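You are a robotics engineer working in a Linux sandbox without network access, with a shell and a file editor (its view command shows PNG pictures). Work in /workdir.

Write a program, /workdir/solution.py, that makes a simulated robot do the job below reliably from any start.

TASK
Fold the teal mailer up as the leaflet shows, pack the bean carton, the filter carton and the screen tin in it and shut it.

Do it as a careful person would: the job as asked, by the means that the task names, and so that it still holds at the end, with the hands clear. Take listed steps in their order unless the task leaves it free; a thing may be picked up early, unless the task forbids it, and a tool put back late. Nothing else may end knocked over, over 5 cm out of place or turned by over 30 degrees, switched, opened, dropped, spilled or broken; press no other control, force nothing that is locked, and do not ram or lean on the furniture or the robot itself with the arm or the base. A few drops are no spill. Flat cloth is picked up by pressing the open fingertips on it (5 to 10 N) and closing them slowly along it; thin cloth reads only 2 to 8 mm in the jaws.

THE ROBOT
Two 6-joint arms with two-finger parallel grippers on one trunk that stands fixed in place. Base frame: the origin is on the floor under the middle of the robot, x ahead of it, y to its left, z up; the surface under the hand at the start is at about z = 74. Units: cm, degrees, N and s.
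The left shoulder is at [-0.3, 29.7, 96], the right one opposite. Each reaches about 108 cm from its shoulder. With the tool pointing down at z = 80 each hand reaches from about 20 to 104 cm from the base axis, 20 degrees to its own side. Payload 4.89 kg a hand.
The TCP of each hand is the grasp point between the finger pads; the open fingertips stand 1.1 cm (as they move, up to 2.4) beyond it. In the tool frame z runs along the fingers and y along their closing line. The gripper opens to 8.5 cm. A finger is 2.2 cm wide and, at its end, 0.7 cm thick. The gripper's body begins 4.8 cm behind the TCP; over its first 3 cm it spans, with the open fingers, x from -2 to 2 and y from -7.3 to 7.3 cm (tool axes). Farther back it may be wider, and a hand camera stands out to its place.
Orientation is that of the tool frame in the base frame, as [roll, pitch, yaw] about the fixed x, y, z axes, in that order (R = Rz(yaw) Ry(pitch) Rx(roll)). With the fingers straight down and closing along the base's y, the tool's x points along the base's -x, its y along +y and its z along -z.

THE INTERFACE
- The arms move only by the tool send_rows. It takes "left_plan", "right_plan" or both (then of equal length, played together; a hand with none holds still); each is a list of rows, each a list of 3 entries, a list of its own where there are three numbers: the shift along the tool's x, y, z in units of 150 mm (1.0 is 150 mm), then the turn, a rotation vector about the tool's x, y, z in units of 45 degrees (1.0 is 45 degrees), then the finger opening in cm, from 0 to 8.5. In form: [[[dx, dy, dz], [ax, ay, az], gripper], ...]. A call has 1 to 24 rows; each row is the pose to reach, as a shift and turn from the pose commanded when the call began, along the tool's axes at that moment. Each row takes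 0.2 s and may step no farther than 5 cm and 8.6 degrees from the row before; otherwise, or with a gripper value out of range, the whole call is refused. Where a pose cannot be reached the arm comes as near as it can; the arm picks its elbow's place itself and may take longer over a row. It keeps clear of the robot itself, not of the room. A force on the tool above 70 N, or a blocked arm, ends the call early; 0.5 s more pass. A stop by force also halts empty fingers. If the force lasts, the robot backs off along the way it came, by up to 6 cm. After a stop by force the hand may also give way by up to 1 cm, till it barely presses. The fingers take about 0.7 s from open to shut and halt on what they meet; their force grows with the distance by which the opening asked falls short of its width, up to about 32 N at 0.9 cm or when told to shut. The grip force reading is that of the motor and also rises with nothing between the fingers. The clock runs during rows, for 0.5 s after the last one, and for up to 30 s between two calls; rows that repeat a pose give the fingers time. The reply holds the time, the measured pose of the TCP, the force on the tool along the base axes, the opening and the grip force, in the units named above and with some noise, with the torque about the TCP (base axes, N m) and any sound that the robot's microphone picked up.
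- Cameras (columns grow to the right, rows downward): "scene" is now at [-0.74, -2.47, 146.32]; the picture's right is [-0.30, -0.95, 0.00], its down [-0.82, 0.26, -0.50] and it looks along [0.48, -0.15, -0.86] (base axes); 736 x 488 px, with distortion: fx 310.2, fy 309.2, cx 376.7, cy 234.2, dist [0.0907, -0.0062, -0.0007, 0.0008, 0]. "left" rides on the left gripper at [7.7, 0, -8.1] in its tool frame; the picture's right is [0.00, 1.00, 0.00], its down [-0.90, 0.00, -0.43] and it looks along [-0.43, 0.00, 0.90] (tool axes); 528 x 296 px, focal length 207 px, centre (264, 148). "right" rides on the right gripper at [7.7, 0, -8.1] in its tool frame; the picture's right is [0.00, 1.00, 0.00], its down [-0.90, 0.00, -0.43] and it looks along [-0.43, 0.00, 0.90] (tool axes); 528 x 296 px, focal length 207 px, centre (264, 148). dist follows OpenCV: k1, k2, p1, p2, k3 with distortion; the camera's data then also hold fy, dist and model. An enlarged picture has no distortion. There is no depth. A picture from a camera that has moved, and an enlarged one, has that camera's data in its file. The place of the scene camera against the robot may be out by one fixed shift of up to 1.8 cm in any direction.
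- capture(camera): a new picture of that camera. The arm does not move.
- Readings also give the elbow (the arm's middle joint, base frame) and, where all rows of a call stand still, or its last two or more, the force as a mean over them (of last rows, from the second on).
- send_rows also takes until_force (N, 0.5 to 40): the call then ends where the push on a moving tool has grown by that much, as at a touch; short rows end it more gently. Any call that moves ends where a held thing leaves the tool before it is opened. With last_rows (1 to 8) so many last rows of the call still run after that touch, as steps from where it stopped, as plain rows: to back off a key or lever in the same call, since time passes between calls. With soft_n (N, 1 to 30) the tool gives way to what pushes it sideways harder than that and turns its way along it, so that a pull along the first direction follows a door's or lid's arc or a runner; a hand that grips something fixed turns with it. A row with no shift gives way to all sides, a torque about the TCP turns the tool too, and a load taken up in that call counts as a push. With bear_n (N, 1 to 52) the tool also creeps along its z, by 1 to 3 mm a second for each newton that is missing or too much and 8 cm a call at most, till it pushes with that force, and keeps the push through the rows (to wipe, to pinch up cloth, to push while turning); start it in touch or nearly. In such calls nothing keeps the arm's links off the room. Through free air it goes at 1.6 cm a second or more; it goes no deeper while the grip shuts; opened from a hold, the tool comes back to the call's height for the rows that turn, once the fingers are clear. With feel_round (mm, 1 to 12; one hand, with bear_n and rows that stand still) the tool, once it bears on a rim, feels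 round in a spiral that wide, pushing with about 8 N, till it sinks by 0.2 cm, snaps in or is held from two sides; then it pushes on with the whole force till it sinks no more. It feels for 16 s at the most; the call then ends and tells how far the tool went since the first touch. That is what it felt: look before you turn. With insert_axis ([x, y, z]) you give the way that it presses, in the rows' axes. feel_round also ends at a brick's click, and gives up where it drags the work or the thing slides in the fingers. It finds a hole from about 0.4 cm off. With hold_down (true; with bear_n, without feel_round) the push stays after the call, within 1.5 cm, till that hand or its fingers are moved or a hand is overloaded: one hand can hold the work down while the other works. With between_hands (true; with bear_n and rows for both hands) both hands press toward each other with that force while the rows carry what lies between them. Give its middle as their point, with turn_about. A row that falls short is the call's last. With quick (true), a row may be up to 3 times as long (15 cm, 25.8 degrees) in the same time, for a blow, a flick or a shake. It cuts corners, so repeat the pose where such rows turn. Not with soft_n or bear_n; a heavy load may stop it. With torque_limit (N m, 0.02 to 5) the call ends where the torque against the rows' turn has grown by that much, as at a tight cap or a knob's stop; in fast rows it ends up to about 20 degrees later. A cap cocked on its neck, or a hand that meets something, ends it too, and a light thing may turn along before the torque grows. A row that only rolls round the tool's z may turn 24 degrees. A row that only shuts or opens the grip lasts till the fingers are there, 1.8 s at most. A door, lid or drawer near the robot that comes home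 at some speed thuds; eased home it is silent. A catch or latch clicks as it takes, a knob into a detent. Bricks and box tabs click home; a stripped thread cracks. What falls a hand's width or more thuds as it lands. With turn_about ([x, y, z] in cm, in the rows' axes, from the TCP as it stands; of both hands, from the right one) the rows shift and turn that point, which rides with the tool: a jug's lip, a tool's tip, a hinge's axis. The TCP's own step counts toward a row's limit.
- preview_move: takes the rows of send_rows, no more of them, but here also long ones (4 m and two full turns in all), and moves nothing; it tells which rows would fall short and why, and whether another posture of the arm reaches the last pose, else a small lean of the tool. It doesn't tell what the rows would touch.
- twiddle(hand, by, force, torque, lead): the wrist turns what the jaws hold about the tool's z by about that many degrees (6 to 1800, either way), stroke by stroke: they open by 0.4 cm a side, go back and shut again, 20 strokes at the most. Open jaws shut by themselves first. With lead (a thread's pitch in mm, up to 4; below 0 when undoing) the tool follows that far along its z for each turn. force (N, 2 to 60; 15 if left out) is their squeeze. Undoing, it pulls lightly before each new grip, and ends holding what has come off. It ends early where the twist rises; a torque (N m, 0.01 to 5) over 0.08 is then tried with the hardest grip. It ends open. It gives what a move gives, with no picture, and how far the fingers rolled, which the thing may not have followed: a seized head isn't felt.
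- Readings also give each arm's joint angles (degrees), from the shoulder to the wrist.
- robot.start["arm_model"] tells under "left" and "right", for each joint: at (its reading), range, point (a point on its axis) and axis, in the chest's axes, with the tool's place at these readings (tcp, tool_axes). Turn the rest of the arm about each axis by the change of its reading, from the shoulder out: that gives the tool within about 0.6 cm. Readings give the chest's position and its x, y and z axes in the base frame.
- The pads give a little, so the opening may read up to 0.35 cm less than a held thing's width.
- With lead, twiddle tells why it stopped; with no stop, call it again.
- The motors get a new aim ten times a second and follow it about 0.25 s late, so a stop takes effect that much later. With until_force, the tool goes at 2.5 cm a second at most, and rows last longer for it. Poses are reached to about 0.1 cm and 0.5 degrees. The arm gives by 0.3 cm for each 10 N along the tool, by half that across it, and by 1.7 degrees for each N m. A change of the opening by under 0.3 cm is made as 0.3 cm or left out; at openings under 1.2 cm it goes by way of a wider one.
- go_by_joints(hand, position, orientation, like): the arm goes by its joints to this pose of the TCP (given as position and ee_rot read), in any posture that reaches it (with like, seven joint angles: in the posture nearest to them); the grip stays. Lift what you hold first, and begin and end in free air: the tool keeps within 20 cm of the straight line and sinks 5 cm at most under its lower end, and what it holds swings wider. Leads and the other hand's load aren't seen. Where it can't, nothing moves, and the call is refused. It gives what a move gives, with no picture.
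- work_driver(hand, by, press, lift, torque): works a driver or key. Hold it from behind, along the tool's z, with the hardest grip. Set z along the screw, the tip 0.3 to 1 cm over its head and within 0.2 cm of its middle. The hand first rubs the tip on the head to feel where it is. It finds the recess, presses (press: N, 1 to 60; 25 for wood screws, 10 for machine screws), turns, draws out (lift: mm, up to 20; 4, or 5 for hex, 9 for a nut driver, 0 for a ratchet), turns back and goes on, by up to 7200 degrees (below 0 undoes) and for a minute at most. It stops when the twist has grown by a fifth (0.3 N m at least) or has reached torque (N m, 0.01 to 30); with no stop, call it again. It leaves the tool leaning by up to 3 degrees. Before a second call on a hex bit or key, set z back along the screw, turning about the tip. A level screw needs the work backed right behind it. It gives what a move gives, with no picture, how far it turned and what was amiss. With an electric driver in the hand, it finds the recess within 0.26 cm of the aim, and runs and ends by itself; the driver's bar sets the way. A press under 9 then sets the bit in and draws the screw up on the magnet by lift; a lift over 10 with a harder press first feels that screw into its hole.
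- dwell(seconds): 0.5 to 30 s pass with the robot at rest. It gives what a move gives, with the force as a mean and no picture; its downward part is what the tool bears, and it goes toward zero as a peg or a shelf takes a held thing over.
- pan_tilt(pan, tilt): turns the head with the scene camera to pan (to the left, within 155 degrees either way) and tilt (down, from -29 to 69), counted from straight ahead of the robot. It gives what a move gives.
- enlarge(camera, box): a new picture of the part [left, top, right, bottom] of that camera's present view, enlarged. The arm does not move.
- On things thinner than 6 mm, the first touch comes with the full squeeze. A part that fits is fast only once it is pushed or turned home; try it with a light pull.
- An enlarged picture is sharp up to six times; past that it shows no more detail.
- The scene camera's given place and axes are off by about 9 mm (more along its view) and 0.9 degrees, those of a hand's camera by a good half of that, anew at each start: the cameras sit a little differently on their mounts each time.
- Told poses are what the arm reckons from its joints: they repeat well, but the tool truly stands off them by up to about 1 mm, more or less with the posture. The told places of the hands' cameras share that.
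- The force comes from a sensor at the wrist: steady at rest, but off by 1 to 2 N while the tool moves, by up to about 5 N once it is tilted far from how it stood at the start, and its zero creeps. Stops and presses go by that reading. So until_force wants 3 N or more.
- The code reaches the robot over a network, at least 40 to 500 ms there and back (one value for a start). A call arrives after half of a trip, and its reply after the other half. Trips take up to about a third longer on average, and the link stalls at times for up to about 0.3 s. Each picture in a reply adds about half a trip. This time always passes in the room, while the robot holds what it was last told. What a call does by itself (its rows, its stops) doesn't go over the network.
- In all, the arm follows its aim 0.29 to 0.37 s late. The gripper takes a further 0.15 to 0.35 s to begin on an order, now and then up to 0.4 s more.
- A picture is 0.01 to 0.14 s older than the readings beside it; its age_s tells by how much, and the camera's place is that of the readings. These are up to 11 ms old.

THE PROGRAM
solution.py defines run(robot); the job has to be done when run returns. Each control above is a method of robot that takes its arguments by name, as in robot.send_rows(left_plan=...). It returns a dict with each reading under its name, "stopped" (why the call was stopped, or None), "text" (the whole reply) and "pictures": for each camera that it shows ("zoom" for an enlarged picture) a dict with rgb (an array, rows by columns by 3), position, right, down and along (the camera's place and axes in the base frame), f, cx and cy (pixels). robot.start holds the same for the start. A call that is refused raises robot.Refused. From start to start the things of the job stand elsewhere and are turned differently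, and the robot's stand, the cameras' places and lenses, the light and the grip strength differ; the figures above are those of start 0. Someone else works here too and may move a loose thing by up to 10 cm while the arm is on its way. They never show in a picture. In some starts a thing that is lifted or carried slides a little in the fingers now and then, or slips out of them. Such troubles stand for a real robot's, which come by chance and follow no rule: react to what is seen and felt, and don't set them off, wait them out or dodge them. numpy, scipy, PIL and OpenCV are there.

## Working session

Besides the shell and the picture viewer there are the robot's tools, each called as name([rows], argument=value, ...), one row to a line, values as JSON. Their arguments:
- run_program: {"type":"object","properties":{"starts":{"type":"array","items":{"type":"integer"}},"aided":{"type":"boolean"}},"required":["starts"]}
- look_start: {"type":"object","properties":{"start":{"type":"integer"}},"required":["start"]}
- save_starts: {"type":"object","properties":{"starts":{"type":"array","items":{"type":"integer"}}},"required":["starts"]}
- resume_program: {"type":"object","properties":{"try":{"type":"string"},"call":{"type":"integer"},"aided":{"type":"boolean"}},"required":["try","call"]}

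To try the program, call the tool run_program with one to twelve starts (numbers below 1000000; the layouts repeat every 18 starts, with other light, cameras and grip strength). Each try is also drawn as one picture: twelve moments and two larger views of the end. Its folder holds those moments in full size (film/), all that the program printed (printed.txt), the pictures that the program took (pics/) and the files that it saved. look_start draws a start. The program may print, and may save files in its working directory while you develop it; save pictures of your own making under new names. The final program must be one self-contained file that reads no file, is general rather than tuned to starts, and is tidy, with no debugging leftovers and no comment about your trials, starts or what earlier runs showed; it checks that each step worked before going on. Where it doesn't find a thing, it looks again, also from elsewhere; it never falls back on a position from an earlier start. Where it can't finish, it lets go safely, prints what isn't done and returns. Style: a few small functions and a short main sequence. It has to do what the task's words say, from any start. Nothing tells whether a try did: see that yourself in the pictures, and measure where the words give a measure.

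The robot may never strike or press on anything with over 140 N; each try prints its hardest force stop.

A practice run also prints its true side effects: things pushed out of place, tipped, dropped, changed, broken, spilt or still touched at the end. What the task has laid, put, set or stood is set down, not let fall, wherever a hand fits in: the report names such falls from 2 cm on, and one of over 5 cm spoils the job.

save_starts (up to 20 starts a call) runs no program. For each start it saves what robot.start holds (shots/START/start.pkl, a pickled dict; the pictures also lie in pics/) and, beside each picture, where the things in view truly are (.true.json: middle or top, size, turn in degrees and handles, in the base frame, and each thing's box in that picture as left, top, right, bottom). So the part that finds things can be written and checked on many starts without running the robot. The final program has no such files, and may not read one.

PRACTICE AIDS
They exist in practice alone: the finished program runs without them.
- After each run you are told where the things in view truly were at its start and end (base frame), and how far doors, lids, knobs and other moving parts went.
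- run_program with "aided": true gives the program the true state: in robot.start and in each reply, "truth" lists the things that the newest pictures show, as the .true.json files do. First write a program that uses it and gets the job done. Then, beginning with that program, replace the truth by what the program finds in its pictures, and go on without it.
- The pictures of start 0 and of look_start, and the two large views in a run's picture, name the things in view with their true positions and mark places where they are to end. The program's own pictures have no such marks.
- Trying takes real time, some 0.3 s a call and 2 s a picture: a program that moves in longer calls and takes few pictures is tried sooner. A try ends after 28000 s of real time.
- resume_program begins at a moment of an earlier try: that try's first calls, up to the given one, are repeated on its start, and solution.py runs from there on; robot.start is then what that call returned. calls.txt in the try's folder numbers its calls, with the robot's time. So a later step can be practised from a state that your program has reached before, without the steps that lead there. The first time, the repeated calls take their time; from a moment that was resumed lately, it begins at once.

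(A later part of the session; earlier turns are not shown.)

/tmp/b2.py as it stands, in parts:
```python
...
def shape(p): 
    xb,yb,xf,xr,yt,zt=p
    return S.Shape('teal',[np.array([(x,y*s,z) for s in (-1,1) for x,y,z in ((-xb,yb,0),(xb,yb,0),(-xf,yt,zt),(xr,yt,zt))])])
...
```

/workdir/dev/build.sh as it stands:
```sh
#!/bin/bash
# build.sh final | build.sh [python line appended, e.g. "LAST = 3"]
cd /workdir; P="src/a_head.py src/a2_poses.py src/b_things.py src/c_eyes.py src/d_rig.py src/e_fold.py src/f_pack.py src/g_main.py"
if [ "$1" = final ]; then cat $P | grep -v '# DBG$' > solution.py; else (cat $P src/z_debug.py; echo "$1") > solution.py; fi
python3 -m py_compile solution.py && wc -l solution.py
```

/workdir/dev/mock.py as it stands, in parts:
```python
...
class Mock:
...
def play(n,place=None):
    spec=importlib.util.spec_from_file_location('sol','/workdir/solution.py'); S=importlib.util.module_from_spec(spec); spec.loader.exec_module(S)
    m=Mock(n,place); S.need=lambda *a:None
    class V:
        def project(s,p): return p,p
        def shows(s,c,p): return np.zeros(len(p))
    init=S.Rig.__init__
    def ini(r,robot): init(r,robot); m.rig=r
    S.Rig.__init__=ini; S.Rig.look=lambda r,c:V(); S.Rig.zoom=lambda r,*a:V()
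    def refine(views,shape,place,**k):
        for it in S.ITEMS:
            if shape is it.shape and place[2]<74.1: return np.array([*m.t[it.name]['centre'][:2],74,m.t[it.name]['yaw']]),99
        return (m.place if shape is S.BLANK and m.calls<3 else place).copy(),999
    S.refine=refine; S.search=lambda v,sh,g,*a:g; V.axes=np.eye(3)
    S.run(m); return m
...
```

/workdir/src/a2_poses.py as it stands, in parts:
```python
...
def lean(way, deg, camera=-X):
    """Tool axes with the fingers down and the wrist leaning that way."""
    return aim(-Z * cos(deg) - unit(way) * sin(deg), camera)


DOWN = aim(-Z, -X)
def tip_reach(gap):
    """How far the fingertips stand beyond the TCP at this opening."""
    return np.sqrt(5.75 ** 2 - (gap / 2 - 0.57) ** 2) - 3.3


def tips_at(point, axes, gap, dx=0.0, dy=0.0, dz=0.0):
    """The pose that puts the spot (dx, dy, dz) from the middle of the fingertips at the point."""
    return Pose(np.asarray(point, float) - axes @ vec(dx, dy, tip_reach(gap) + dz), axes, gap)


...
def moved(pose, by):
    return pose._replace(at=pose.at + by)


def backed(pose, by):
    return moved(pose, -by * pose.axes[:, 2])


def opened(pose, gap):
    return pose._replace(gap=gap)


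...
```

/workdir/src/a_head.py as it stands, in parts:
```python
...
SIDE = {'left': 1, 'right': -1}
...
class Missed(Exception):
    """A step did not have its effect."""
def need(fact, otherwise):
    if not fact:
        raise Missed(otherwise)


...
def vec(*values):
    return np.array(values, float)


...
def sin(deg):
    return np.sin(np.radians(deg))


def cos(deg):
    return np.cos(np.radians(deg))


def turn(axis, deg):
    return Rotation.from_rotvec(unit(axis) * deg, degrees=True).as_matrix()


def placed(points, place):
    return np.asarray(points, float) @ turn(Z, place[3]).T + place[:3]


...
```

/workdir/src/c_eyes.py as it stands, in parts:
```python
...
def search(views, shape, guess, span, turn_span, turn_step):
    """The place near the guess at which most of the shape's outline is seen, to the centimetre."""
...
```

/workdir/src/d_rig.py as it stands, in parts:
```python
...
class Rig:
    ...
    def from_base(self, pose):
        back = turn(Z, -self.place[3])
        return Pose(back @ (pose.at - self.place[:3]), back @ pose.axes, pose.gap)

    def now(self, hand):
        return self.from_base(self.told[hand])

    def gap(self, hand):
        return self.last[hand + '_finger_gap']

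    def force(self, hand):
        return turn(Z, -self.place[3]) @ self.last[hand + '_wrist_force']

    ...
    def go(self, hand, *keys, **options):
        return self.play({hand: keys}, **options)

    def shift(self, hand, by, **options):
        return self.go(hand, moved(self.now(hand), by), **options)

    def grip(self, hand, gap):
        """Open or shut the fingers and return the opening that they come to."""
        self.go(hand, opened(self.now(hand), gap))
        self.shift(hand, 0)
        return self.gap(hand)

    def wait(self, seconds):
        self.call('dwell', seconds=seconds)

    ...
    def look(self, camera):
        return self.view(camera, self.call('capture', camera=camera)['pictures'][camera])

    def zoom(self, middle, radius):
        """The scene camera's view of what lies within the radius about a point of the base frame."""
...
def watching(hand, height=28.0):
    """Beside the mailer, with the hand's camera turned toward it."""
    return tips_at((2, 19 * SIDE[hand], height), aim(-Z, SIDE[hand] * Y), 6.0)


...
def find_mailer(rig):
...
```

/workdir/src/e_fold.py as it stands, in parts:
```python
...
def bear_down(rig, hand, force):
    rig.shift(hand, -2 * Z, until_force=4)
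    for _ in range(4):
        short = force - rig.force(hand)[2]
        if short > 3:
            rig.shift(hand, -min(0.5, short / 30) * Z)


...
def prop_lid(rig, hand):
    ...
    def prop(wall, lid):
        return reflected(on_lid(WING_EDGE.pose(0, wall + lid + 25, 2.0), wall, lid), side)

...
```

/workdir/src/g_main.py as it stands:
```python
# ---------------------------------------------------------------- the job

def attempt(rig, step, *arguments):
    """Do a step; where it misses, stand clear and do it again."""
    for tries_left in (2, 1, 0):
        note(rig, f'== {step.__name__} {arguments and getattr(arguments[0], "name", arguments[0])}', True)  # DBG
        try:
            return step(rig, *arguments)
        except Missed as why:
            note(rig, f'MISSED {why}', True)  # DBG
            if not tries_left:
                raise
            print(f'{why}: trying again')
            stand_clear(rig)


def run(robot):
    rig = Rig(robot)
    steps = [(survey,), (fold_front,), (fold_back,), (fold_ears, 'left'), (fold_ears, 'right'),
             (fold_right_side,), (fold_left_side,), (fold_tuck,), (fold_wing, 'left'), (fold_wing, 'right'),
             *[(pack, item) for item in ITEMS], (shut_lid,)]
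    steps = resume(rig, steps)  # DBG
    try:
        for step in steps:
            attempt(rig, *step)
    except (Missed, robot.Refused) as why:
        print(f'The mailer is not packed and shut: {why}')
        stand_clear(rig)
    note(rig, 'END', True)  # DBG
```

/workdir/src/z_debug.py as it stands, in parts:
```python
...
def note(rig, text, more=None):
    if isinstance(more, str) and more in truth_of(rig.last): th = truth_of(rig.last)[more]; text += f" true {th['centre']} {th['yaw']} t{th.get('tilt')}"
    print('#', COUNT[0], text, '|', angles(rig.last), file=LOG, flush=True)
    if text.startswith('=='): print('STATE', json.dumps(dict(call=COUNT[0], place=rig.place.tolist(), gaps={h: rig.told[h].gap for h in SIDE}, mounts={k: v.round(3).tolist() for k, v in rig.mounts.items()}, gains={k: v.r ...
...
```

View /tmp/m.png

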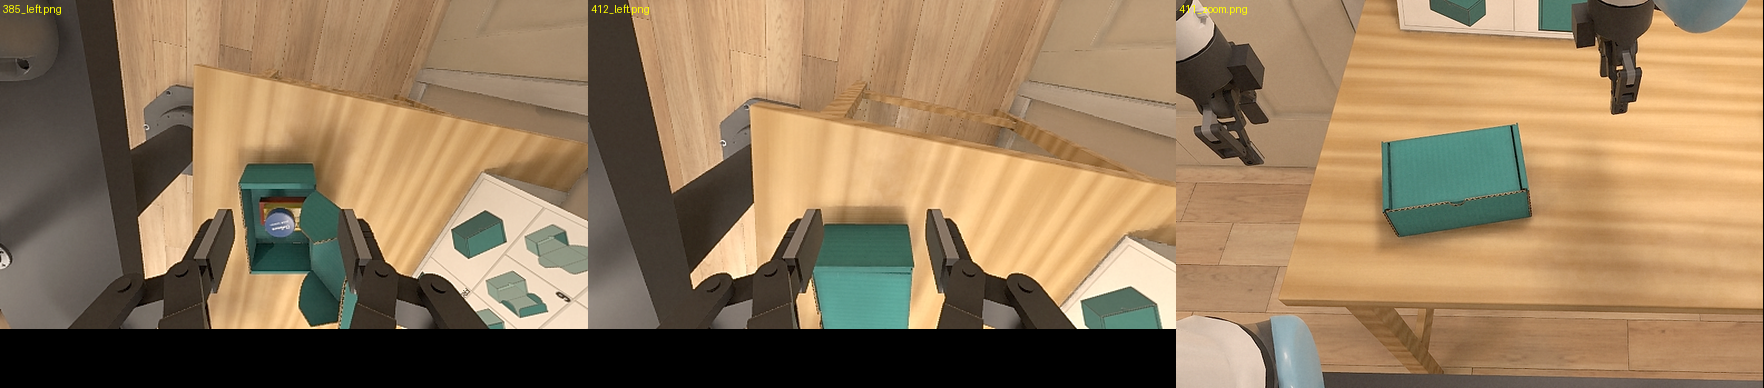

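```bash
cd /workdir; cat > src/f_pack.py <<'E'
# ---------------------------------------------------------------- packing

STACK = 0.5
CARRY = 9.5


def find_item(rig, item, guess, span):
    """The item's place on the table outside the mailer, or None."""
    views = [rig.zoom(guess, span + 6), rig.look('right')]
    place, seen = refine(views, item.shape, search(views, item.shape, guess, span, item.half_turn, 15), passes=(1.0, 0.7, 0.5))
    note(rig, f'{item.name} {place} seen {seen:.0f}', item.name)  # DBG
    outside = np.abs((place - rig.place)[:3] @ turn(Z, rig.place[3]))[:2] > (7, 11)
    return place if seen > 14 and outside.any() else None


def look_for(rig, item):
    """Look over the table beside and before the mailer, from several places if need be."""
    for x, y in ((0, -26), (14, -26), (-8, -36), (10, -40), (-8, -14)):
        rig.go('right', tips_at((x, y, 26), DOWN, 8.5))
        place = find_item(rig, item, np.r_[placed((4, -26, 0), rig.place), rig.place[3]], 32)
        if place is not None:
            return place
    raise Missed(f'the {item.name} is not in sight')


def grasp_of(rig, item, place, other=0):
    """Fingers across the item's width; other grasps lie along a carton or round the tin."""
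    yaw, along = ((place[3] - rig.place[3] + 90) % 180 - 90, 1.5 * other) if item.half_turn else (60 * other, 0)
    pose = tips_at(place[:3] + 0.3 * Z, turn(Z, rig.place[3] + yaw) @ DOWN, item.width, dx=along)
    return opened(rig.from_base(pose), item.width + 1.4)


def holds(rig, item):
    return abs(rig.gap('right') - item.width) < 0.6


def pick_up(rig, item):
    place = look_for(rig, item)
    for other in (0, 1, -1):
        for _ in range(4):
            rig.go('right', moved(grasp_of(rig, item, place, other), 9 * Z))
            earlier, place = place, find_item(rig, item, place, 13)
            need(place is not None, f'the {item.name} is out of sight')
            if np.linalg.norm((place - earlier)[:2]) < 2:
                break
        grasp = grasp_of(rig, item, place, other)
        rig.go('right', moved(grasp, 7 * Z), moved(grasp, 4.5 * Z))
        if not rig.go('right', grasp, until_force=6):
            rig.grip('right', item.width - 1)
            return need(holds(rig, item), f'the fingers missed the {item.name}')
        rig.go('right', moved(grasp, 9 * Z))
    raise Missed(f'the fingers find no room at the {item.name}')


def over_stack(item, height, x=STACK, y=0.0):
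    return opened(tips_at((x, y, height + 0.3), DOWN, item.width), item.width - 1)


def seat_in_hand(rig, item):
    """How far the held item's middle lies beyond the fingers, toward the lid."""
    expected = np.r_[rig.told['right'].at - (tip_reach(item.width) + 0.3) * Z, rig.place[3]]
    views = [rig.look('right')]
    place, seen = refine(views, item.shape, search(views, item.shape, expected, 3, 0, 1), slack=(2, 0.3, 0.3, 2), passes=(1.0, 0.6, 0.4))
    note(rig, f'in hand {turn(Z, -rig.place[3]) @ (place - expected)[:3]} {place[3] - expected[3]:.1f} seen {seen:.0f}', item.name)  # DBG
    return (place - expected)[:3] @ turn(Z, rig.place[3]) @ X if seen > 13 else 0.0


def lies_in_mailer(rig, item):
    view = rig.look('right')
    spots = placed([(x, y, 3.5) for x in range(-4, 6) for y in range(-8, 9)], rig.place)
    note(rig, f'area {(view.shows(item.shape.colour, view.project(spots)[0]) > 0).sum()}', item.name)  # DBG
    return (view.shows(item.shape.colour, view.project(spots)[0]) > 0).sum() > 12


def pack(rig, item):
    """Lay the item on the stack in the middle of the mailer, clear of the wings and the tuck flap."""
    rig.play({hand: [watching(hand)] for hand in SIDE})
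    find_mailer(rig)
    pick_up(rig, item)
    picked, door = rig.now('right'), over_stack(item, CARRY, -4)
    way = [moved(picked, CARRY * Z), moved(door, -20 * Y), door]
    rig.go('right', *way)
    if holds(rig, item):
        x = STACK - seat_in_hand(rig, item)
        rig.go('right', over_stack(item, CARRY, x))
        rig.go('right', over_stack(item, -0.5, x), until_force=4)
        if rig.now('right').at[2] > over_stack(item, 7 - item.height).at[2]:
            rig.go('right', over_stack(item, CARRY, x), *way[::-1], moved(picked, 2 * Z))
            rig.go('right', picked, until_force=4)
            raise Missed(f'the {item.name} did not go down into the mailer')
        rig.grip('right', item.width + 1.2)
        rig.go('right', opened(over_stack(item, CARRY - 1, x), item.width + 1.2))
    rig.go('right', opened(door, 7.5))
    packed = lies_in_mailer(rig, item)
    rig.go('right', opened(moved(door, vec(0, -16, 3)), 7.5))
    need(packed, f'the {item.name} slipped out of the fingers')


# ---------------------------------------------------------------- shutting

def astride_lid(angle, gap, bite=9.4, off=0.0):
    """Open fingers astride the lid's corner, the rear one on the lid's outside, that far from its hinge."""
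    point = vec(5.9, 2.0, 7.45) + bite * vec(-sin(angle), 0, cos(angle)) + 0.15 * vec(cos(angle), 0, sin(angle))
    axes = lean(X, max(0, -angle), Y)
    return tips_at(point + (off - gap / 2) * np.cross(axes[:, 2], Y), axes, gap)


def tuck_held(angle, tuck):
    """As astride_lid, with the front finger bending the tuck flap in to that angle."""
    return astride_lid(angle, 3.87 * (sin(angle) + cos(angle) * np.tan(np.radians(180 - angle - tuck))) + 0.4, 7.6)


def lid_angle(rig):
    """How far the lid leans forward from upright; each hand's camera sees its far edge against the table."""
    rig.play({hand: [watching(hand)] for hand in SIDE})
    find_mailer(rig)
    angles, seen = np.arange(-20, 91, 2), []
    for hand, side in SIDE.items():
        view = rig.look(hand)
        edge = placed([(5.9 - 9.5 * sin(angle), -8.4 * side, 7.6 + 9.5 * cos(angle)) for angle in angles], rig.place)
        seen.append(view.shows('teal', view.project(edge)[0]) > 0)
    note(rig, f'lid {["".join(".#"[int(k)] for k in s) for s in seen]}')  # DBG
    return min(angles[seen[0] & seen[1]], default=90)


def shut_lid(rig):
    start = min(lid_angle(rig) - 8, 44)
    pin = tips_at((0, -9.95, 7.6), lean(-Y, 30, -Y), 8.0, dx=-0.5)
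    rig.go('right', moved(pin, vec(0, -7, 12)), moved(pin, vec(0, -2, 5)), moved(pin, Z))
    bear_down(rig, 'right', 20)
    first = astride_lid(start, 8.5, off=1.0)
    rig.go('left', backed(first, 11), first)
    rig.go('left', *[astride_lid(angle, 8.5) for angle in np.linspace(start + 4, 48, 9)])
    need(np.linalg.norm(rig.force('left')) < 12, 'a wing of the lid lies on the rim')
    rig.go('left', astride_lid(48, 7), *[astride_lid(48, 6, bite) for bite in (9.4, 8.5, 7.6)])
    rig.go('left', tuck_held(48, 100), tuck_held(49, 113), tuck_held(50, 126))
    rig.shift('left', 0)
    for angle, tuck in ((56, 126), (62, 126), (68, 122)):
        rig.go('left', tuck_held(angle, tuck))
        need(np.linalg.norm(rig.force('left')) < 22, 'the tuck flap does not go in')
    rig.go('left', astride_lid(70, 5.5, 7.6), astride_lid(73, 7, 7.6))
    rig.go('left', astride_lid(80, 7, 7.6), astride_lid(86, 7, 7.6), until_force=15)
    bear_down(rig, 'left', 12)
    rig.wait(5)
    rig.shift('left', 9 * Z)
    rig.shift('right', vec(0, -4, 8))
    need(lid_angle(rig) > 76, 'the lid springs open')


E
python3 - <<'E'
import re
p='/workdir/src/e_fold.py'; s=open(p).read()
s=s.replace("WING_EDGE.pose(0, wall + lid + 25, 2.0)","WING_EDGE.pose(0, wall + lid + 0.7 * (wall - 57), 2.0)")
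open(p,'w').write(s)
p='/workdir/dev/mock.py'; s=open(p).read()
s=s.replace("S.refine=refine;","S.holds=lambda *a:True; S.lid_angle=lambda r:(r.play({h:[S.watching(h)] for h in S.SIDE}),-20)[1]; S.refine=refine;")
open(p,'w').write(s)
E
dev/build.sh final; python3 dev/mock.py 2>&1 | cut -c1-200 | grep -v glass
```

```text
989 solution.py
time [504, 500, 505, 501, 517, 501, 501, 503, 504, 502, 503, 502, 500, 501, 500, 501, 503, 500] calls 241
fold_front:579>get_under:529 r chest : 4(1.6)
fold_front:579>down_to_table:507 r chest : 4(1.6)
fold_front:579>down_to_table:508 r chest : 4(1.6)
fold_right_side:747>raise_strip:691 r item9 : 4(0.1)
pack:895>pick_up:866 r j2 : 0(1.4)
pack:895>pick_up:867 r j2 : 0(1.4)
```

```bash
cd /workdir; dev/build.sh ""
```

```text
1036 solution.py
```

run_program(starts=[14,3,0,4,11,12], aided=true)

```text
start 14: the program ran to its end; ended at 599 s after 338 calls; force stops 0; side effects: none; picture: runs/043_start14/film.png
truly, at the start (base frame, cm): teal mailer middle [45.3, 11.8, 74.1], turned -85.0 degrees; bean carton middle [70.0, -27.3, 74.9], turned 141.0 degrees; teal mailer inside top [45.7, 11.9, 74.3], turned -85.0 degrees; filter carton middle [58.4, -16.4, 74.8], turned 18.0 degrees; screen tin middle [48.2, -20.7, 74.8], turned 115.0 degrees; brew glass middle [65.1, -38.5, 79.0], turned -90.0 degrees; teal mailer left lid wing middle [63.1, 24.9, 74.1], turned to 0.0 degrees (shut 90.0, open 0.0); coffee flask middle [55.1, -38.6, 77.9], turned -90.0 degrees; water tank middle [65.1, -47.7, 79.6], turned -90.0 degrees; teal mailer left back ear middle [53.5, 24.8, 74.1], turned to 0.0 degrees (shut 90.0, open 0.0); teal mailer lid middle [64.1, 13.6, 74.1], turned to -0.0 degrees (shut 90.0, open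 0.0); glass rack middle [65.1, -43.1, 75.7], turned -90.0 degrees; teal mailer tuck flap middle [73.1, 14.4, 74.1], turned to -0.0 degrees (shut 90.0, open 0.0); teal mailer back wall middle [54.8, 12.7, 74.1], turned to -0.0 degrees (shut 90.0, open 0.0); drip sieve middle [55.1, -48.1, 74.7], turned -90.0 degrees; flask funnel middle [45.1, -38.6, 74.8], turned -90.0 degrees
truly, at the end (base frame, cm): teal mailer middle [44.4, 12.2, 74.1], turned -82.0 degrees; teal mailer left wall top middle [43.1, 21.7, 81.5], turned to 82.1 degrees (shut 90.0, open 0.0); teal mailer right wall top middle [45.7, 2.8, 81.5], turned to 82.5 degrees (shut 90.0, open 0.0); teal mailer left lid wing middle [43.3, 20.6, 78.5], turned to 95.5 degrees (shut 90.0, open 0.0); teal mailer left outer wall middle [43.0, 22.0, 77.8], turned to 89.7 degrees (shut 90.0, open 0.0); teal mailer left inner wall middle [43.1, 21.3, 77.9], turned to 97.3 degrees (shut 90.0, open 0.0); teal mailer right lid wing middle [45.7, 3.9, 78.5], turned to 95.6 degrees (shut 90.0, open 0.0); teal mailer right outer wall middle [45.7, 2.5, 77.8], turned to 89.7 degrees (shut 90.0, open 0.0); teal mailer right inner wall middle [45.6, 3.2, 77.9], turned to 96.9 degrees (shut 90.0, open 0.0); teal mailer lid middle [44.4, 12.2, 81.2], turned to 91.3 degrees (shut 90.0, open 0.0); teal mailer back wall middle [50.1, 13.0, 77.8], turned to 91.0 degrees (shut 90.0, open 0.0); teal mailer tuck flap middle [38.8, 11.5, 77.7], turned to 88.4 degrees (shut 90.0, open 0.0); teal mailer front wall middle [38.5, 11.4, 77.8], turned to 89.3 degrees (shut 90.0, open 0.0); coffee flask middle [55.1, -38.6, 77.9], turned -90.0 degrees; brew glass middle [65.1, -38.5, 79.0], turned -90.0 degrees; flask funnel middle [45.1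, -38.6, 74.8], turned -90.0 degrees
truly, parts that move: teal mailer left lid wing turns from 90 (shut) to 0 (open) degrees: 0 at the start, 0 to 161.3 on the way, 95.5 at the end; teal mailer left back ear turns from 90 (shut) to 0 (open) degrees: 0 at the start, -13.7 to 134.4 on the way, 89.5 at the end; teal mailer lid turns from 90 (shut) to 0 (open) degrees: -0 at the start, -56.6 to 91.3 on the way, 91.3 at the end; teal mailer tuck flap turns from 90 (shut) to 0 (open) degrees: -0 at the start, -0.6 to 119.3 on the way, 88.4 at the end; teal mailer back wall turns from 90 (shut) to 0 (open) degrees: -0 at the start, -0 to 141.7 on the way, 91 at the end; teal mailer right wall top turns from 90 (shut) to 0 (open) degrees: 0 at the start, -0.1 to 98.3 on the way, 82.5 at the end; teal mailer left wall top turns from 90 (shut) to 0 (open) degrees: 0 at the start, 0 to 98.4 on the way, 82.1 at the end; teal mailer right outer wall turns from 90 (shut) to 0 (open) degrees: -0 at the start, -0 to 90.3 on the way, 89.7 at the end

start 3: the program ran to its end; ended at 709 s after 356 calls; force stops 0; side effects: none; picture: runs/043_start3/film.png
truly, at the start (base frame, cm): teal mailer middle [53.8, 15.4, 74.1], turned -69.0 degrees; bean carton middle [47.4, -15.2, 74.9], turned 57.0 degrees; teal mailer inside top [54.1, 15.6, 74.3], turned -69.0 degrees; filter carton middle [66.7, -15.6, 74.8], turned -120.0 degrees; screen tin middle [73.6, 0.4, 74.8], turned 102.0 degrees; brew glass middle [70.1, -28.5, 79.0], turned -90.0 degrees; coffee flask middle [60.1, -28.6, 77.9], turned -90.0 degrees; water tank middle [70.1, -37.7, 79.6], turned -90.0 degrees; glass rack middle [70.1, -33.1, 75.7], turned -90.0 degrees; teal mailer back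 wall middle [62.7, 18.9, 74.1], turned to -0.0 degrees (shut 90.0, open 0.0); teal mailer left back ear middle [58.1, 30.2, 74.1], turned to 0.0 degrees (shut 90.0, open 0.0); teal mailer left outer wall middle [48.9, 28.0, 74.1], turned to -0.0 degrees (shut 90.0, open 0.0); teal mailer right inner wall middle [61.5, -4.5, 74.1], turned to 0.0 degrees (shut 90.0, open 0.0); teal mailer lid middle [71.4, 22.3, 74.1], turned to -0.0 degrees (shut 90.0, open 0.0); teal mailer left wall top middle [47.4, 31.7, 74.1], turned to 0.0 degrees (shut 90.0, open 0.0); teal mailer left lid wing middle [67.3, 33.0, 74.1], turned to 0.0 degrees (shut 90.0, open 0.0)
truly, at the end (base frame, cm): teal mailer middle [53.2, 15.7, 74.1], turned -80.0 degrees; teal mailer left wall top middle [51.5, 25.1, 81.5], turned to 81.5 degrees (shut 90.0, open 0.0); teal mailer right wall top middle [54.9, 6.3, 81.5], turned to 81.9 degrees (shut 90.0, open 0.0); teal mailer left lid wing middle [51.9, 24.0, 78.5], turned to 95.8 degrees (shut 90.0, open 0.0); teal mailer left outer wall middle [51.5, 25.4, 77.8], turned to 89.7 degrees (shut 90.0, open 0.0); teal mailer right lid wing middle [54.8, 7.4, 78.5], turned to 95.8 degrees (shut 90.0, open 0.0); teal mailer left inner wall middle [51.6, 24.7, 78.0], turned to 97.9 degrees (shut 90.0, open 0.0); teal mailer right outer wall middle [54.9, 6.0, 77.8], turned to 89.7 degrees (shut 90.0, open 0.0); teal mailer right inner wall middle [54.8, 6.7, 78.0], turned to 97.5 degrees (shut 90.0, open 0.0); teal mailer right front ear middle [51.6, 5.8, 77.7], turned to 89.5 degrees (shut 90.0, open 0.0); teal mailer lid middle [53.2, 15.7, 81.2], turned to 91.2 degrees (shut 90.0, open 0.0); teal mailer back wall middle [58.9, 16.7, 77.8], turned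 to 91.0 degrees (shut 90.0, open 0.0); teal mailer tuck flap middle [47.6, 14.7, 77.7], turned to 88.4 degrees (shut 90.0, open 0.0); teal mailer front wall middle [47.3, 14.7, 77.8], turned to 89.3 degrees (shut 90.0, open 0.0); coffee flask middle [60.1, -28.6, 77.9], turned -90.0 degrees; brew glass middle [70.1, -28.5, 79.0], turned -90.0 degrees
truly, parts that move: teal mailer back wall turns from 90 (shut) to 0 (open) degrees: -0 at the start, -0 to 142.5 on the way, 91 at the end; teal mailer left back ear turns from 90 (shut) to 0 (open) degrees: 0 at the start, -16.2 to 133.8 on the way, 89.5 at the end; teal mailer left outer wall turns from 90 (shut) to 0 (open) degrees: -0 at the start, -0 to 90.3 on the way, 89.7 at the end; teal mailer right inner wall turns from 90 (shut) to 0 (open) degrees: 0 at the start, -0.1 to 109.4 on the way, 97.5 at the end; teal mailer lid turns from 90 (shut) to 0 (open) degrees: -0 at the start, -58.7 to 91.3 on the way, 91.2 at the end; teal mailer left wall top turns from 90 (shut) to 0 (open) degrees: 0 at the start, 0 to 99.1 on the way, 81.5 at the end; teal mailer left lid wing turns from 90 (shut) to 0 (open) degrees: 0 at the start, 0 to 162 on the way, 95.8 at the end; teal mailer left inner wall turns from 90 (shut) to 0 (open) degrees: 0 at the start, 0 to 108.9 on the way, 97.9 at the end
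the fingers missed the screen tin: trying again

start 0: the program ran to its end; ended at 659 s after 339 calls; force stops 0; side effects: none; picture: runs/043_start0/film.png
truly, at the start (base frame, cm): teal mailer middle [36.6, 3.5, 74.1], turned -111.0 degrees; bean carton middle [32.4, -30.4, 74.9], turned -91.0 degrees; teal mailer inside top [36.9, 3.4, 74.3], turned -111.0 degrees; filter carton middle [42.2, -26.3, 74.8], turned -153.0 degrees; screen tin middle [55.3, -31.3, 74.8], turned 59.0 degrees; water tank middle [55.1, -52.7, 79.6], turned -90.0 degrees; brew glass middle [55.1, -43.5, 79.0], turned -90.0 degrees; coffee flask middle [45.1, -43.6, 77.9], turned -90.0 degrees; glass rack middle [55.1, -48.1, 75.7], turned -90.0 degrees; teal mailer lid middle [54.3, -3.2, 74.1], turned to -0.0 degrees (shut 90.0, open 0.0); teal mailer left lid wing middle [58.3, 7.5, 74.1], turned to 0.0 degrees (shut 90.0, open 0.0); drip sieve middle [45.1, -53.1, 74.7], turned -90.0 degrees; teal mailer tuck flap middle [62.7, -6.4, 74.1], turned to -0.0 degrees (shut 90.0, open 0.0); teal mailer back wall middle [45.5, 0.1, 74.1], turned to -0.0 degrees (shut 90.0, open 0.0); teal mailer left back ear middle [49.7, 11.5, 74.1], turned to 0.0 degrees (shut 90.0, open 0.0); flask funnel middle [35.1, -43.6, 74.8], turned -90.0 degrees
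truly, at the end (base frame, cm): teal mailer middle [45.3, 7.8, 74.1], turned -94.0 degrees; teal mailer left wall top middle [46.0, 17.3, 81.5], turned to 81.4 degrees (shut 90.0, open 0.0); teal mailer right wall top middle [44.5, -1.7, 81.5], turned to 82.6 degrees (shut 90.0, open 0.0); teal mailer left lid wing middle [46.0, 16.2, 78.5], turned to 96.1 degrees (shut 90.0, open 0.0); teal mailer left outer wall middle [46.0, 17.6, 77.8], turned to 89.7 degrees (shut 90.0, open 0.0); teal mailer left inner wall middle [46.0, 16.9, 78.0], turned to 98.0 degrees (shut 90.0, open 0.0); teal mailer right lid wing middle [44.8, -0.6, 78.5], turned to 96.4 degrees (shut 90.0, open 0.0); teal mailer right outer wall middle [44.5, -2.0, 77.8], turned to 89.7 degrees (shut 90.0, open 0.0); teal mailer right inner wall middle [44.6, -1.3, 77.9], turned to 96.8 degrees (shut 90.0, open 0.0); teal mailer right front ear middle [41.3, -1.4, 77.7], turned to 89.5 degrees (shut 90.0, open 0.0); teal mailer lid middle [45.3, 7.8, 81.2], turned to 91.3 degrees (shut 90.0, open 0.0); teal mailer back wall middle [51.1, 7.4, 77.8], turned to 91.0 degrees (shut 90.0, open 0.0); teal mailer tuck flap middle [39.6, 8.2, 77.7], turned to 88.4 degrees (shut 90.0, open 0.0); teal mailer front wall middle [39.3, 8.3, 77.8], turned to 89.3 degrees (shut 90.0, open 0.0); brew glass middle [55.1, -43.5, 79.0], turned -90.0 degrees; coffee flask middle [45.1, -43.6, 77.9], turned -90.0 degrees
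truly, parts that move: teal mailer lid turns from 90 (shut) to 0 (open) degrees: -0 at the start, -57.4 to 91.3 on the way, 91.3 at the end; teal mailer left lid wing turns from 90 (shut) to 0 (open) degrees: 0 at the start, -0.3 to 162.4 on the way, 96.1 at the end; teal mailer tuck flap turns from 90 (shut) to 0 (open) degrees: -0 at the start, -0.9 to 119.5 on the way, 88.4 at the end; teal mailer back wall turns from 90 (shut) to 0 (open) degrees: -0 at the start, -0 to 141.8 on the way, 91 at the end; teal mailer left back ear turns from 90 (shut) to 0 (open) degrees: 0 at the start, -14 to 137.5 on the way, 89.5 at the end; teal mailer right wall top turns from 90 (shut) to 0 (open) degrees: 0 at the start, 0 to 98.4 on the way, 82.6 at the end; teal mailer left wall top turns from 90 (shut) to 0 (open) degrees: 0 at the start, 0 to 98.6 on the way, 81.4 at the end; teal mailer left outer wall turns from 90 (shut) to 0 (open) degrees: -0 at the start, -0 to 90.2 on the way, 89.7 at the end

start 4: the program ran to its end; ended at 730 s after 373 calls; force stops 0; side effects: none; picture: runs/043_start4/film.png
truly, at the start (base frame, cm): teal mailer middle [34.3, 27.3, 74.1], turned -115.0 degrees; bean carton middle [40.9, -12.6, 74.9], turned -8.0 degrees; teal mailer inside top [34.7, 27.2, 74.3], turned -115.0 degrees; filter carton middle [58.6, 0.2, 74.8], turned 89.0 degrees; screen tin middle [45.8, -2.4, 74.8], turned -130.0 degrees; brew glass middle [50.1, -28.5, 79.0], turned -90.0 degrees; teal mailer tuck flap middle [59.7, 15.5, 74.1], turned to -0.0 degrees (shut 90.0, open 0.0); teal mailer right lid wing middle [46.7, 9.0, 74.1], turned to 0.0 degrees (shut 90.0, open 0.0); teal mailer left back ear middle [48.0, 34.4, 74.1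], turned to 0.0 degrees (shut 90.0, open 0.0); mailer leaflet middle [77.7, 20.3, 87.3], turned -90.0 degrees; teal mailer left lid wing middle [56.3, 29.7, 74.1], turned to 0.0 degrees (shut 90.0, open 0.0); teal mailer left wall top middle [41.7, 43.2, 74.1], turned to 0.0 degrees (shut 90.0, open 0.0); teal mailer left outer wall middle [40.0, 39.6, 74.1], turned to -0.0 degrees (shut 90.0, open 0.0); teal mailer left inner wall middle [43.4, 46.7, 74.1], turned to 0.0 degrees (shut 90.0, open 0.0); glass rack middle [50.1, -33.1, 75.7], turned -90.0 degrees; teal mailer back wall middle [43.0, 23.3, 74.1], turned to -0.0 degrees (shut 90.0, open 0.0)
truly, at the end (base frame, cm): teal mailer left wall top middle [46.2, 36.3, 81.5], turned to 82.2 degrees (shut 90.0, open 0.0); teal mailer right wall top middle [45.1, 17.3, 81.5], turned to 81.6 degrees (shut 90.0, open 0.0); teal mailer left lid wing middle [46.3, 35.3, 78.5], turned to 95.4 degrees (shut 90.0, open 0.0); teal mailer right lid wing middle [45.3, 18.4, 78.5], turned to 96.3 degrees (shut 90.0, open 0.0); teal mailer left outer wall middle [46.2, 36.7, 77.8], turned to 89.7 degrees (shut 90.0, open 0.0); teal mailer right outer wall middle [45.0, 17.0, 77.8], turned to 89.7 degrees (shut 90.0, open 0.0); teal mailer left inner wall middle [46.2, 36.0, 77.9], turned to 97.2 degrees (shut 90.0, open 0.0); teal mailer right inner wall middle [45.1, 17.7, 78.0], turned to 97.8 degrees (shut 90.0, open 0.0); teal mailer right front ear middle [41.8, 17.5, 77.7], turned to 89.5 degrees (shut 90.0, open 0.0); teal mailer lid middle [45.7, 26.8, 81.2], turned to 91.3 degrees (shut 90.0, open 0.0); teal mailer back wall middle [51.4, 26.5, 77.8], turned to 91.0 degrees (shut 90.0, open 0.0); teal mailer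 tuck flap middle [40.0, 27.2, 77.7], turned to 88.4 degrees (shut 90.0, open 0.0); teal mailer front wall middle [39.7, 27.2, 77.8], turned to 89.3 degrees (shut 90.0, open 0.0); mailer leaflet middle [77.7, 20.3, 87.3], turned -90.0 degrees; brew glass middle [50.1, -28.5, 79.0], turned -90.0 degrees
truly, parts that move: teal mailer tuck flap turns from 90 (shut) to 0 (open) degrees: -0 at the start, -0.1 to 119.2 on the way, 88.4 at the end; teal mailer right lid wing turns from 90 (shut) to 0 (open) degrees: 0 at the start, 0 to 162.1 on the way, 96.3 at the end; teal mailer left back ear turns from 90 (shut) to 0 (open) degrees: 0 at the start, -13.8 to 133.8 on the way, 89.5 at the end; teal mailer left lid wing turns from 90 (shut) to 0 (open) degrees: 0 at the start, 0 to 161.1 on the way, 95.4 at the end; teal mailer left wall top turns from 90 (shut) to 0 (open) degrees: 0 at the start, 0 to 98.5 on the way, 82.2 at the end; teal mailer left outer wall turns from 90 (shut) to 0 (open) degrees: -0 at the start, -0 to 90.3 on the way, 89.7 at the end; teal mailer left inner wall turns from 90 (shut) to 0 (open) degrees: 0 at the start, 0 to 111 on the way, 97.2 at the end; teal mailer back wall turns from 90 (shut) to 0 (open) degrees: -0 at the start, -0 to 141.7 on the way, 91 at the end
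a pose is out of reach: trying again

start 11: the program ran to its end; ended at 582 s after 336 calls; force stops 0; side effects: none; picture: runs/043_start11/film.png
truly, at the start (base frame, cm): teal mailer middle [53.9, 26.1, 74.1], turned -78.0 degrees; bean carton middle [53.7, -15.3, 74.9], turned 171.0 degrees; teal mailer inside top [54.3, 26.2, 74.3], turned -78.0 degrees; filter carton middle [46.0, -0.9, 74.8], turned -81.0 degrees; screen tin middle [70.7, 4.3, 74.8], turned 17.0 degrees; coffee flask middle [60.1, -28.6, 77.9], turned -90.0 degrees; brew glass middle [70.1, -28.5, 79.0], turned -90.0 degrees; teal mailer left outer wall middle [51.2, 39.4, 74.1], turned to -0.0 degrees (shut 90.0, open 0.0); teal mailer left front ear middle [42.2, 36.2, 74.1], turned to -0.0 degrees (shut 90.0, open 0.0); teal mailer left wall top middle [50.4, 43.3, 74.1], turned to 0.0 degrees (shut 90.0, open 0.0); teal mailer left inner wall middle [49.6, 47.1, 74.1], turned to 0.0 degrees (shut 90.0, open 0.0); teal mailer front wall middle [44.6, 24.2, 74.1], turned to -0.0 degrees (shut 90.0, open 0.0); teal mailer left back ear middle [60.7, 39.9, 74.1], turned to 0.0 degrees (shut 90.0, open 0.0); flask funnel middle [50.1, -28.6, 74.8], turned -90.0 degrees; teal mailer back wall middle [63.3, 28.1, 74.1], turned to -0.0 degrees (shut 90.0, open 0.0); water tank middle [70.1, -37.7, 79.6], turned -90.0 degrees
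truly, at the end (base frame, cm): teal mailer middle [53.6, 26.5, 74.1], turned -81.0 degrees; teal mailer left wall top middle [52.0, 35.9, 81.5], turned to 81.2 degrees (shut 90.0, open 0.0); teal mailer right wall top middle [55.1, 17.1, 81.5], turned to 81.4 degrees (shut 90.0, open 0.0); teal mailer left lid wing middle [52.3, 34.8, 78.5], turned to 96.2 degrees (shut 90.0, open 0.0); teal mailer right lid wing middle [55.1, 18.2, 78.5], turned to 96.0 degrees (shut 90.0, open 0.0); teal mailer left outer wall middle [51.9, 36.2, 77.8], turned to 89.7 degrees (shut 90.0, open 0.0); teal mailer right outer wall middle [55.2, 16.8, 77.8], turned to 89.7 degrees (shut 90.0, open 0.0); teal mailer left inner wall middle [52.0, 35.5, 78.0], turned to 98.2 degrees (shut 90.0, open 0.0); teal mailer right inner wall middle [55.1, 17.5, 78.0], turned to 98.0 degrees (shut 90.0, open 0.0); teal mailer right front ear middle [51.9, 16.6, 77.7], turned to 89.5 degrees (shut 90.0, open 0.0); teal mailer lid middle [53.6, 26.5, 81.2], turned to 91.3 degrees (shut 90.0, open 0.0); teal mailer back wall middle [59.3, 27.4, 77.8], turned to 91.0 degrees (shut 90.0, open 0.0); teal mailer front wall middle [47.7, 25.5, 77.8], turned to 89.3 degrees (shut 90.0, open 0.0); teal mailer tuck flap middle [48.0, 25.6, 77.7], turned to 88.4 degrees (shut 90.0, open 0.0)
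truly, parts that move: teal mailer left outer wall turns from 90 (shut) to 0 (open) degrees: -0 at the start, -0 to 90.3 on the way, 89.7 at the end; teal mailer left front ear turns from 90 (shut) to 0 (open) degrees: -0 at the start, -25 to 147.6 on the way, 89.5 at the end; teal mailer left wall top turns from 90 (shut) to 0 (open) degrees: 0 at the start, 0 to 99.3 on the way, 81.2 at the end; teal mailer left inner wall turns from 90 (shut) to 0 (open) degrees: 0 at the start, 0 to 110.2 on the way, 98.2 at the end; teal mailer front wall turns from 90 (shut) to 0 (open) degrees: -0 at the start, -0 to 145.6 on the way, 89.3 at the end; teal mailer left back ear turns from 90 (shut) to 0 (open) degrees: 0 at the start, -16.2 to 134.2 on the way, 89.5 at the end; teal mailer back wall turns from 90 (shut) to 0 (open) degrees: -0 at the start, -0 to 142.5 on the way, 91 at the end; teal mailer right wall top turns from 90 (shut) to 0 (open) degrees: 0 at the start, 0 to 98.9 on the way, 81.4 at the end

start 12: the program ran to its end; ended at 400 s after 193 calls; force stops 0; side effects: none; picture: runs/043_start12/film.png
truly, at the start (base frame, cm): teal mailer middle [52.1, 4.2, 74.1], turned -87.0 degrees; bean carton middle [39.0, -19.2, 74.9], turned -98.0 degrees; teal mailer inside top [52.5, 4.2, 74.3], turned -87.0 degrees; filter carton middle [69.1, -28.7, 74.8], turned -165.0 degrees; screen tin middle [54.0, -29.8, 74.8], turned -68.0 degrees; brew glass middle [65.1, -38.5, 79.0], turned -90.0 degrees; teal mailer back wall middle [61.6, 4.7, 74.1], turned to -0.0 degrees (shut 90.0, open 0.0); coffee flask middle [55.1, -38.6, 77.9], turned -90.0 degrees; water tank middle [65.1, -47.7, 79.6], turned -90.0 degrees; teal mailer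 left back ear middle [60.8, 16.8, 74.1], turned to 0.0 degrees (shut 90.0, open 0.0); teal mailer lid middle [71.0, 5.3, 74.1], turned to -0.0 degrees (shut 90.0, open 0.0); teal mailer left lid wing middle [70.3, 16.7, 74.1], turned to 0.0 degrees (shut 90.0, open 0.0); glass rack middle [65.1, -43.1, 75.7], turned -90.0 degrees; teal mailer left outer wall middle [51.3, 17.6, 74.1], turned to -0.0 degrees (shut 90.0, open 0.0); teal mailer right back ear middle [62.2, -7.4, 74.1], turned to 0.0 degrees (shut 90.0, open 0.0); teal mailer right lid wing middle [71.7, -6.1, 74.1], turned to 0.0 degrees (shut 90.0, open 0.0)
truly, at the end (base frame, cm): teal mailer middle [44.2, 2.3, 79.6], turned -98.0 degrees; bean carton middle [39.0, -19.2, 74.9], turned -98.0 degrees; teal mailer inside top [44.4, 2.3, 79.3], turned -98.0 degrees; filter carton middle [69.1, -28.7, 74.8], turned -165.0 degrees; screen tin middle [54.0, -29.8, 74.8], turned -68.0 degrees; teal mailer front wall middle [45.0, 2.2, 87.0], turned to 80.6 degrees (shut 90.0, open 0.0); teal mailer right inner wall middle [49.6, -9.5, 82.4], turned to 68.8 degrees (shut 90.0, open 0.0); teal mailer tuck flap middle [68.0, -1.0, 74.4], turned to 0.2 degrees (shut 90.0, open 0.0); teal mailer right front ear middle [45.0, -7.5, 84.6], turned to 86.8 degrees (shut 90.0, open 0.0); teal mailer lid middle [59.1, 0.2, 75.1], turned to -15.2 degrees (shut 90.0, open 0.0); teal mailer right wall top middle [47.8, -12.7, 81.9], turned to 40.0 degrees (shut 90.0, open 0.0); teal mailer left front ear middle [47.7, 11.5, 84.7], turned to 87.2 degrees (shut 90.0, open 0.0); teal mailer right lid wing middle [57.5, -11.1, 75.1], turned to 1.0 degrees (shut 90.0, open 0.0); teal mailer right outer wall middle [45.1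, -10.0, 80.7], turned to 51.9 degrees (shut 90.0, open 0.0); teal mailer left lid wing middle [60.7, 11.5, 75.2], turned to 1.2 degrees (shut 90.0, open 0.0); teal mailer right back ear middle [47.9, -8.3, 77.3], turned to 78.4 degrees (shut 90.0, open 0.0)
truly, parts that move: teal mailer back wall turns from 90 (shut) to 0 (open) degrees: -0 at the start, -0 to 141.4 on the way, 78.9 at the end; teal mailer left back ear turns from 90 (shut) to 0 (open) degrees: 0 at the start, -13.2 to 133.7 on the way, 76.1 at the end; teal mailer lid turns from 90 (shut) to 0 (open) degrees: -0 at the start, -54.7 to 25.2 on the way, -15.2 at the end; teal mailer left lid wing turns from 90 (shut) to 0 (open) degrees: 0 at the start, 0 to 7.6 on the way, 1.2 at the end; teal mailer left outer wall turns from 90 (shut) to 0 (open) degrees: -0 at the start, -0 to 8.3 on the way, 0.8 at the end; teal mailer right back ear turns from 90 (shut) to 0 (open) degrees: 0 at the start, -13.2 to 134.3 on the way, 78.4 at the end; teal mailer right lid wing turns from 90 (shut) to 0 (open) degrees: 0 at the start, 0 to 1.3 on the way, 1 at the end; teal mailer left wall top turns from 90 (shut) to 0 (open) degrees: 0 at the start, 0 to 0.5 on the way, 0.4 at the end
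the right tabs did not click home: trying again
the fingers missed the front wall: trying again
The mailer is not packed and shut: the fingers missed the front wall
```

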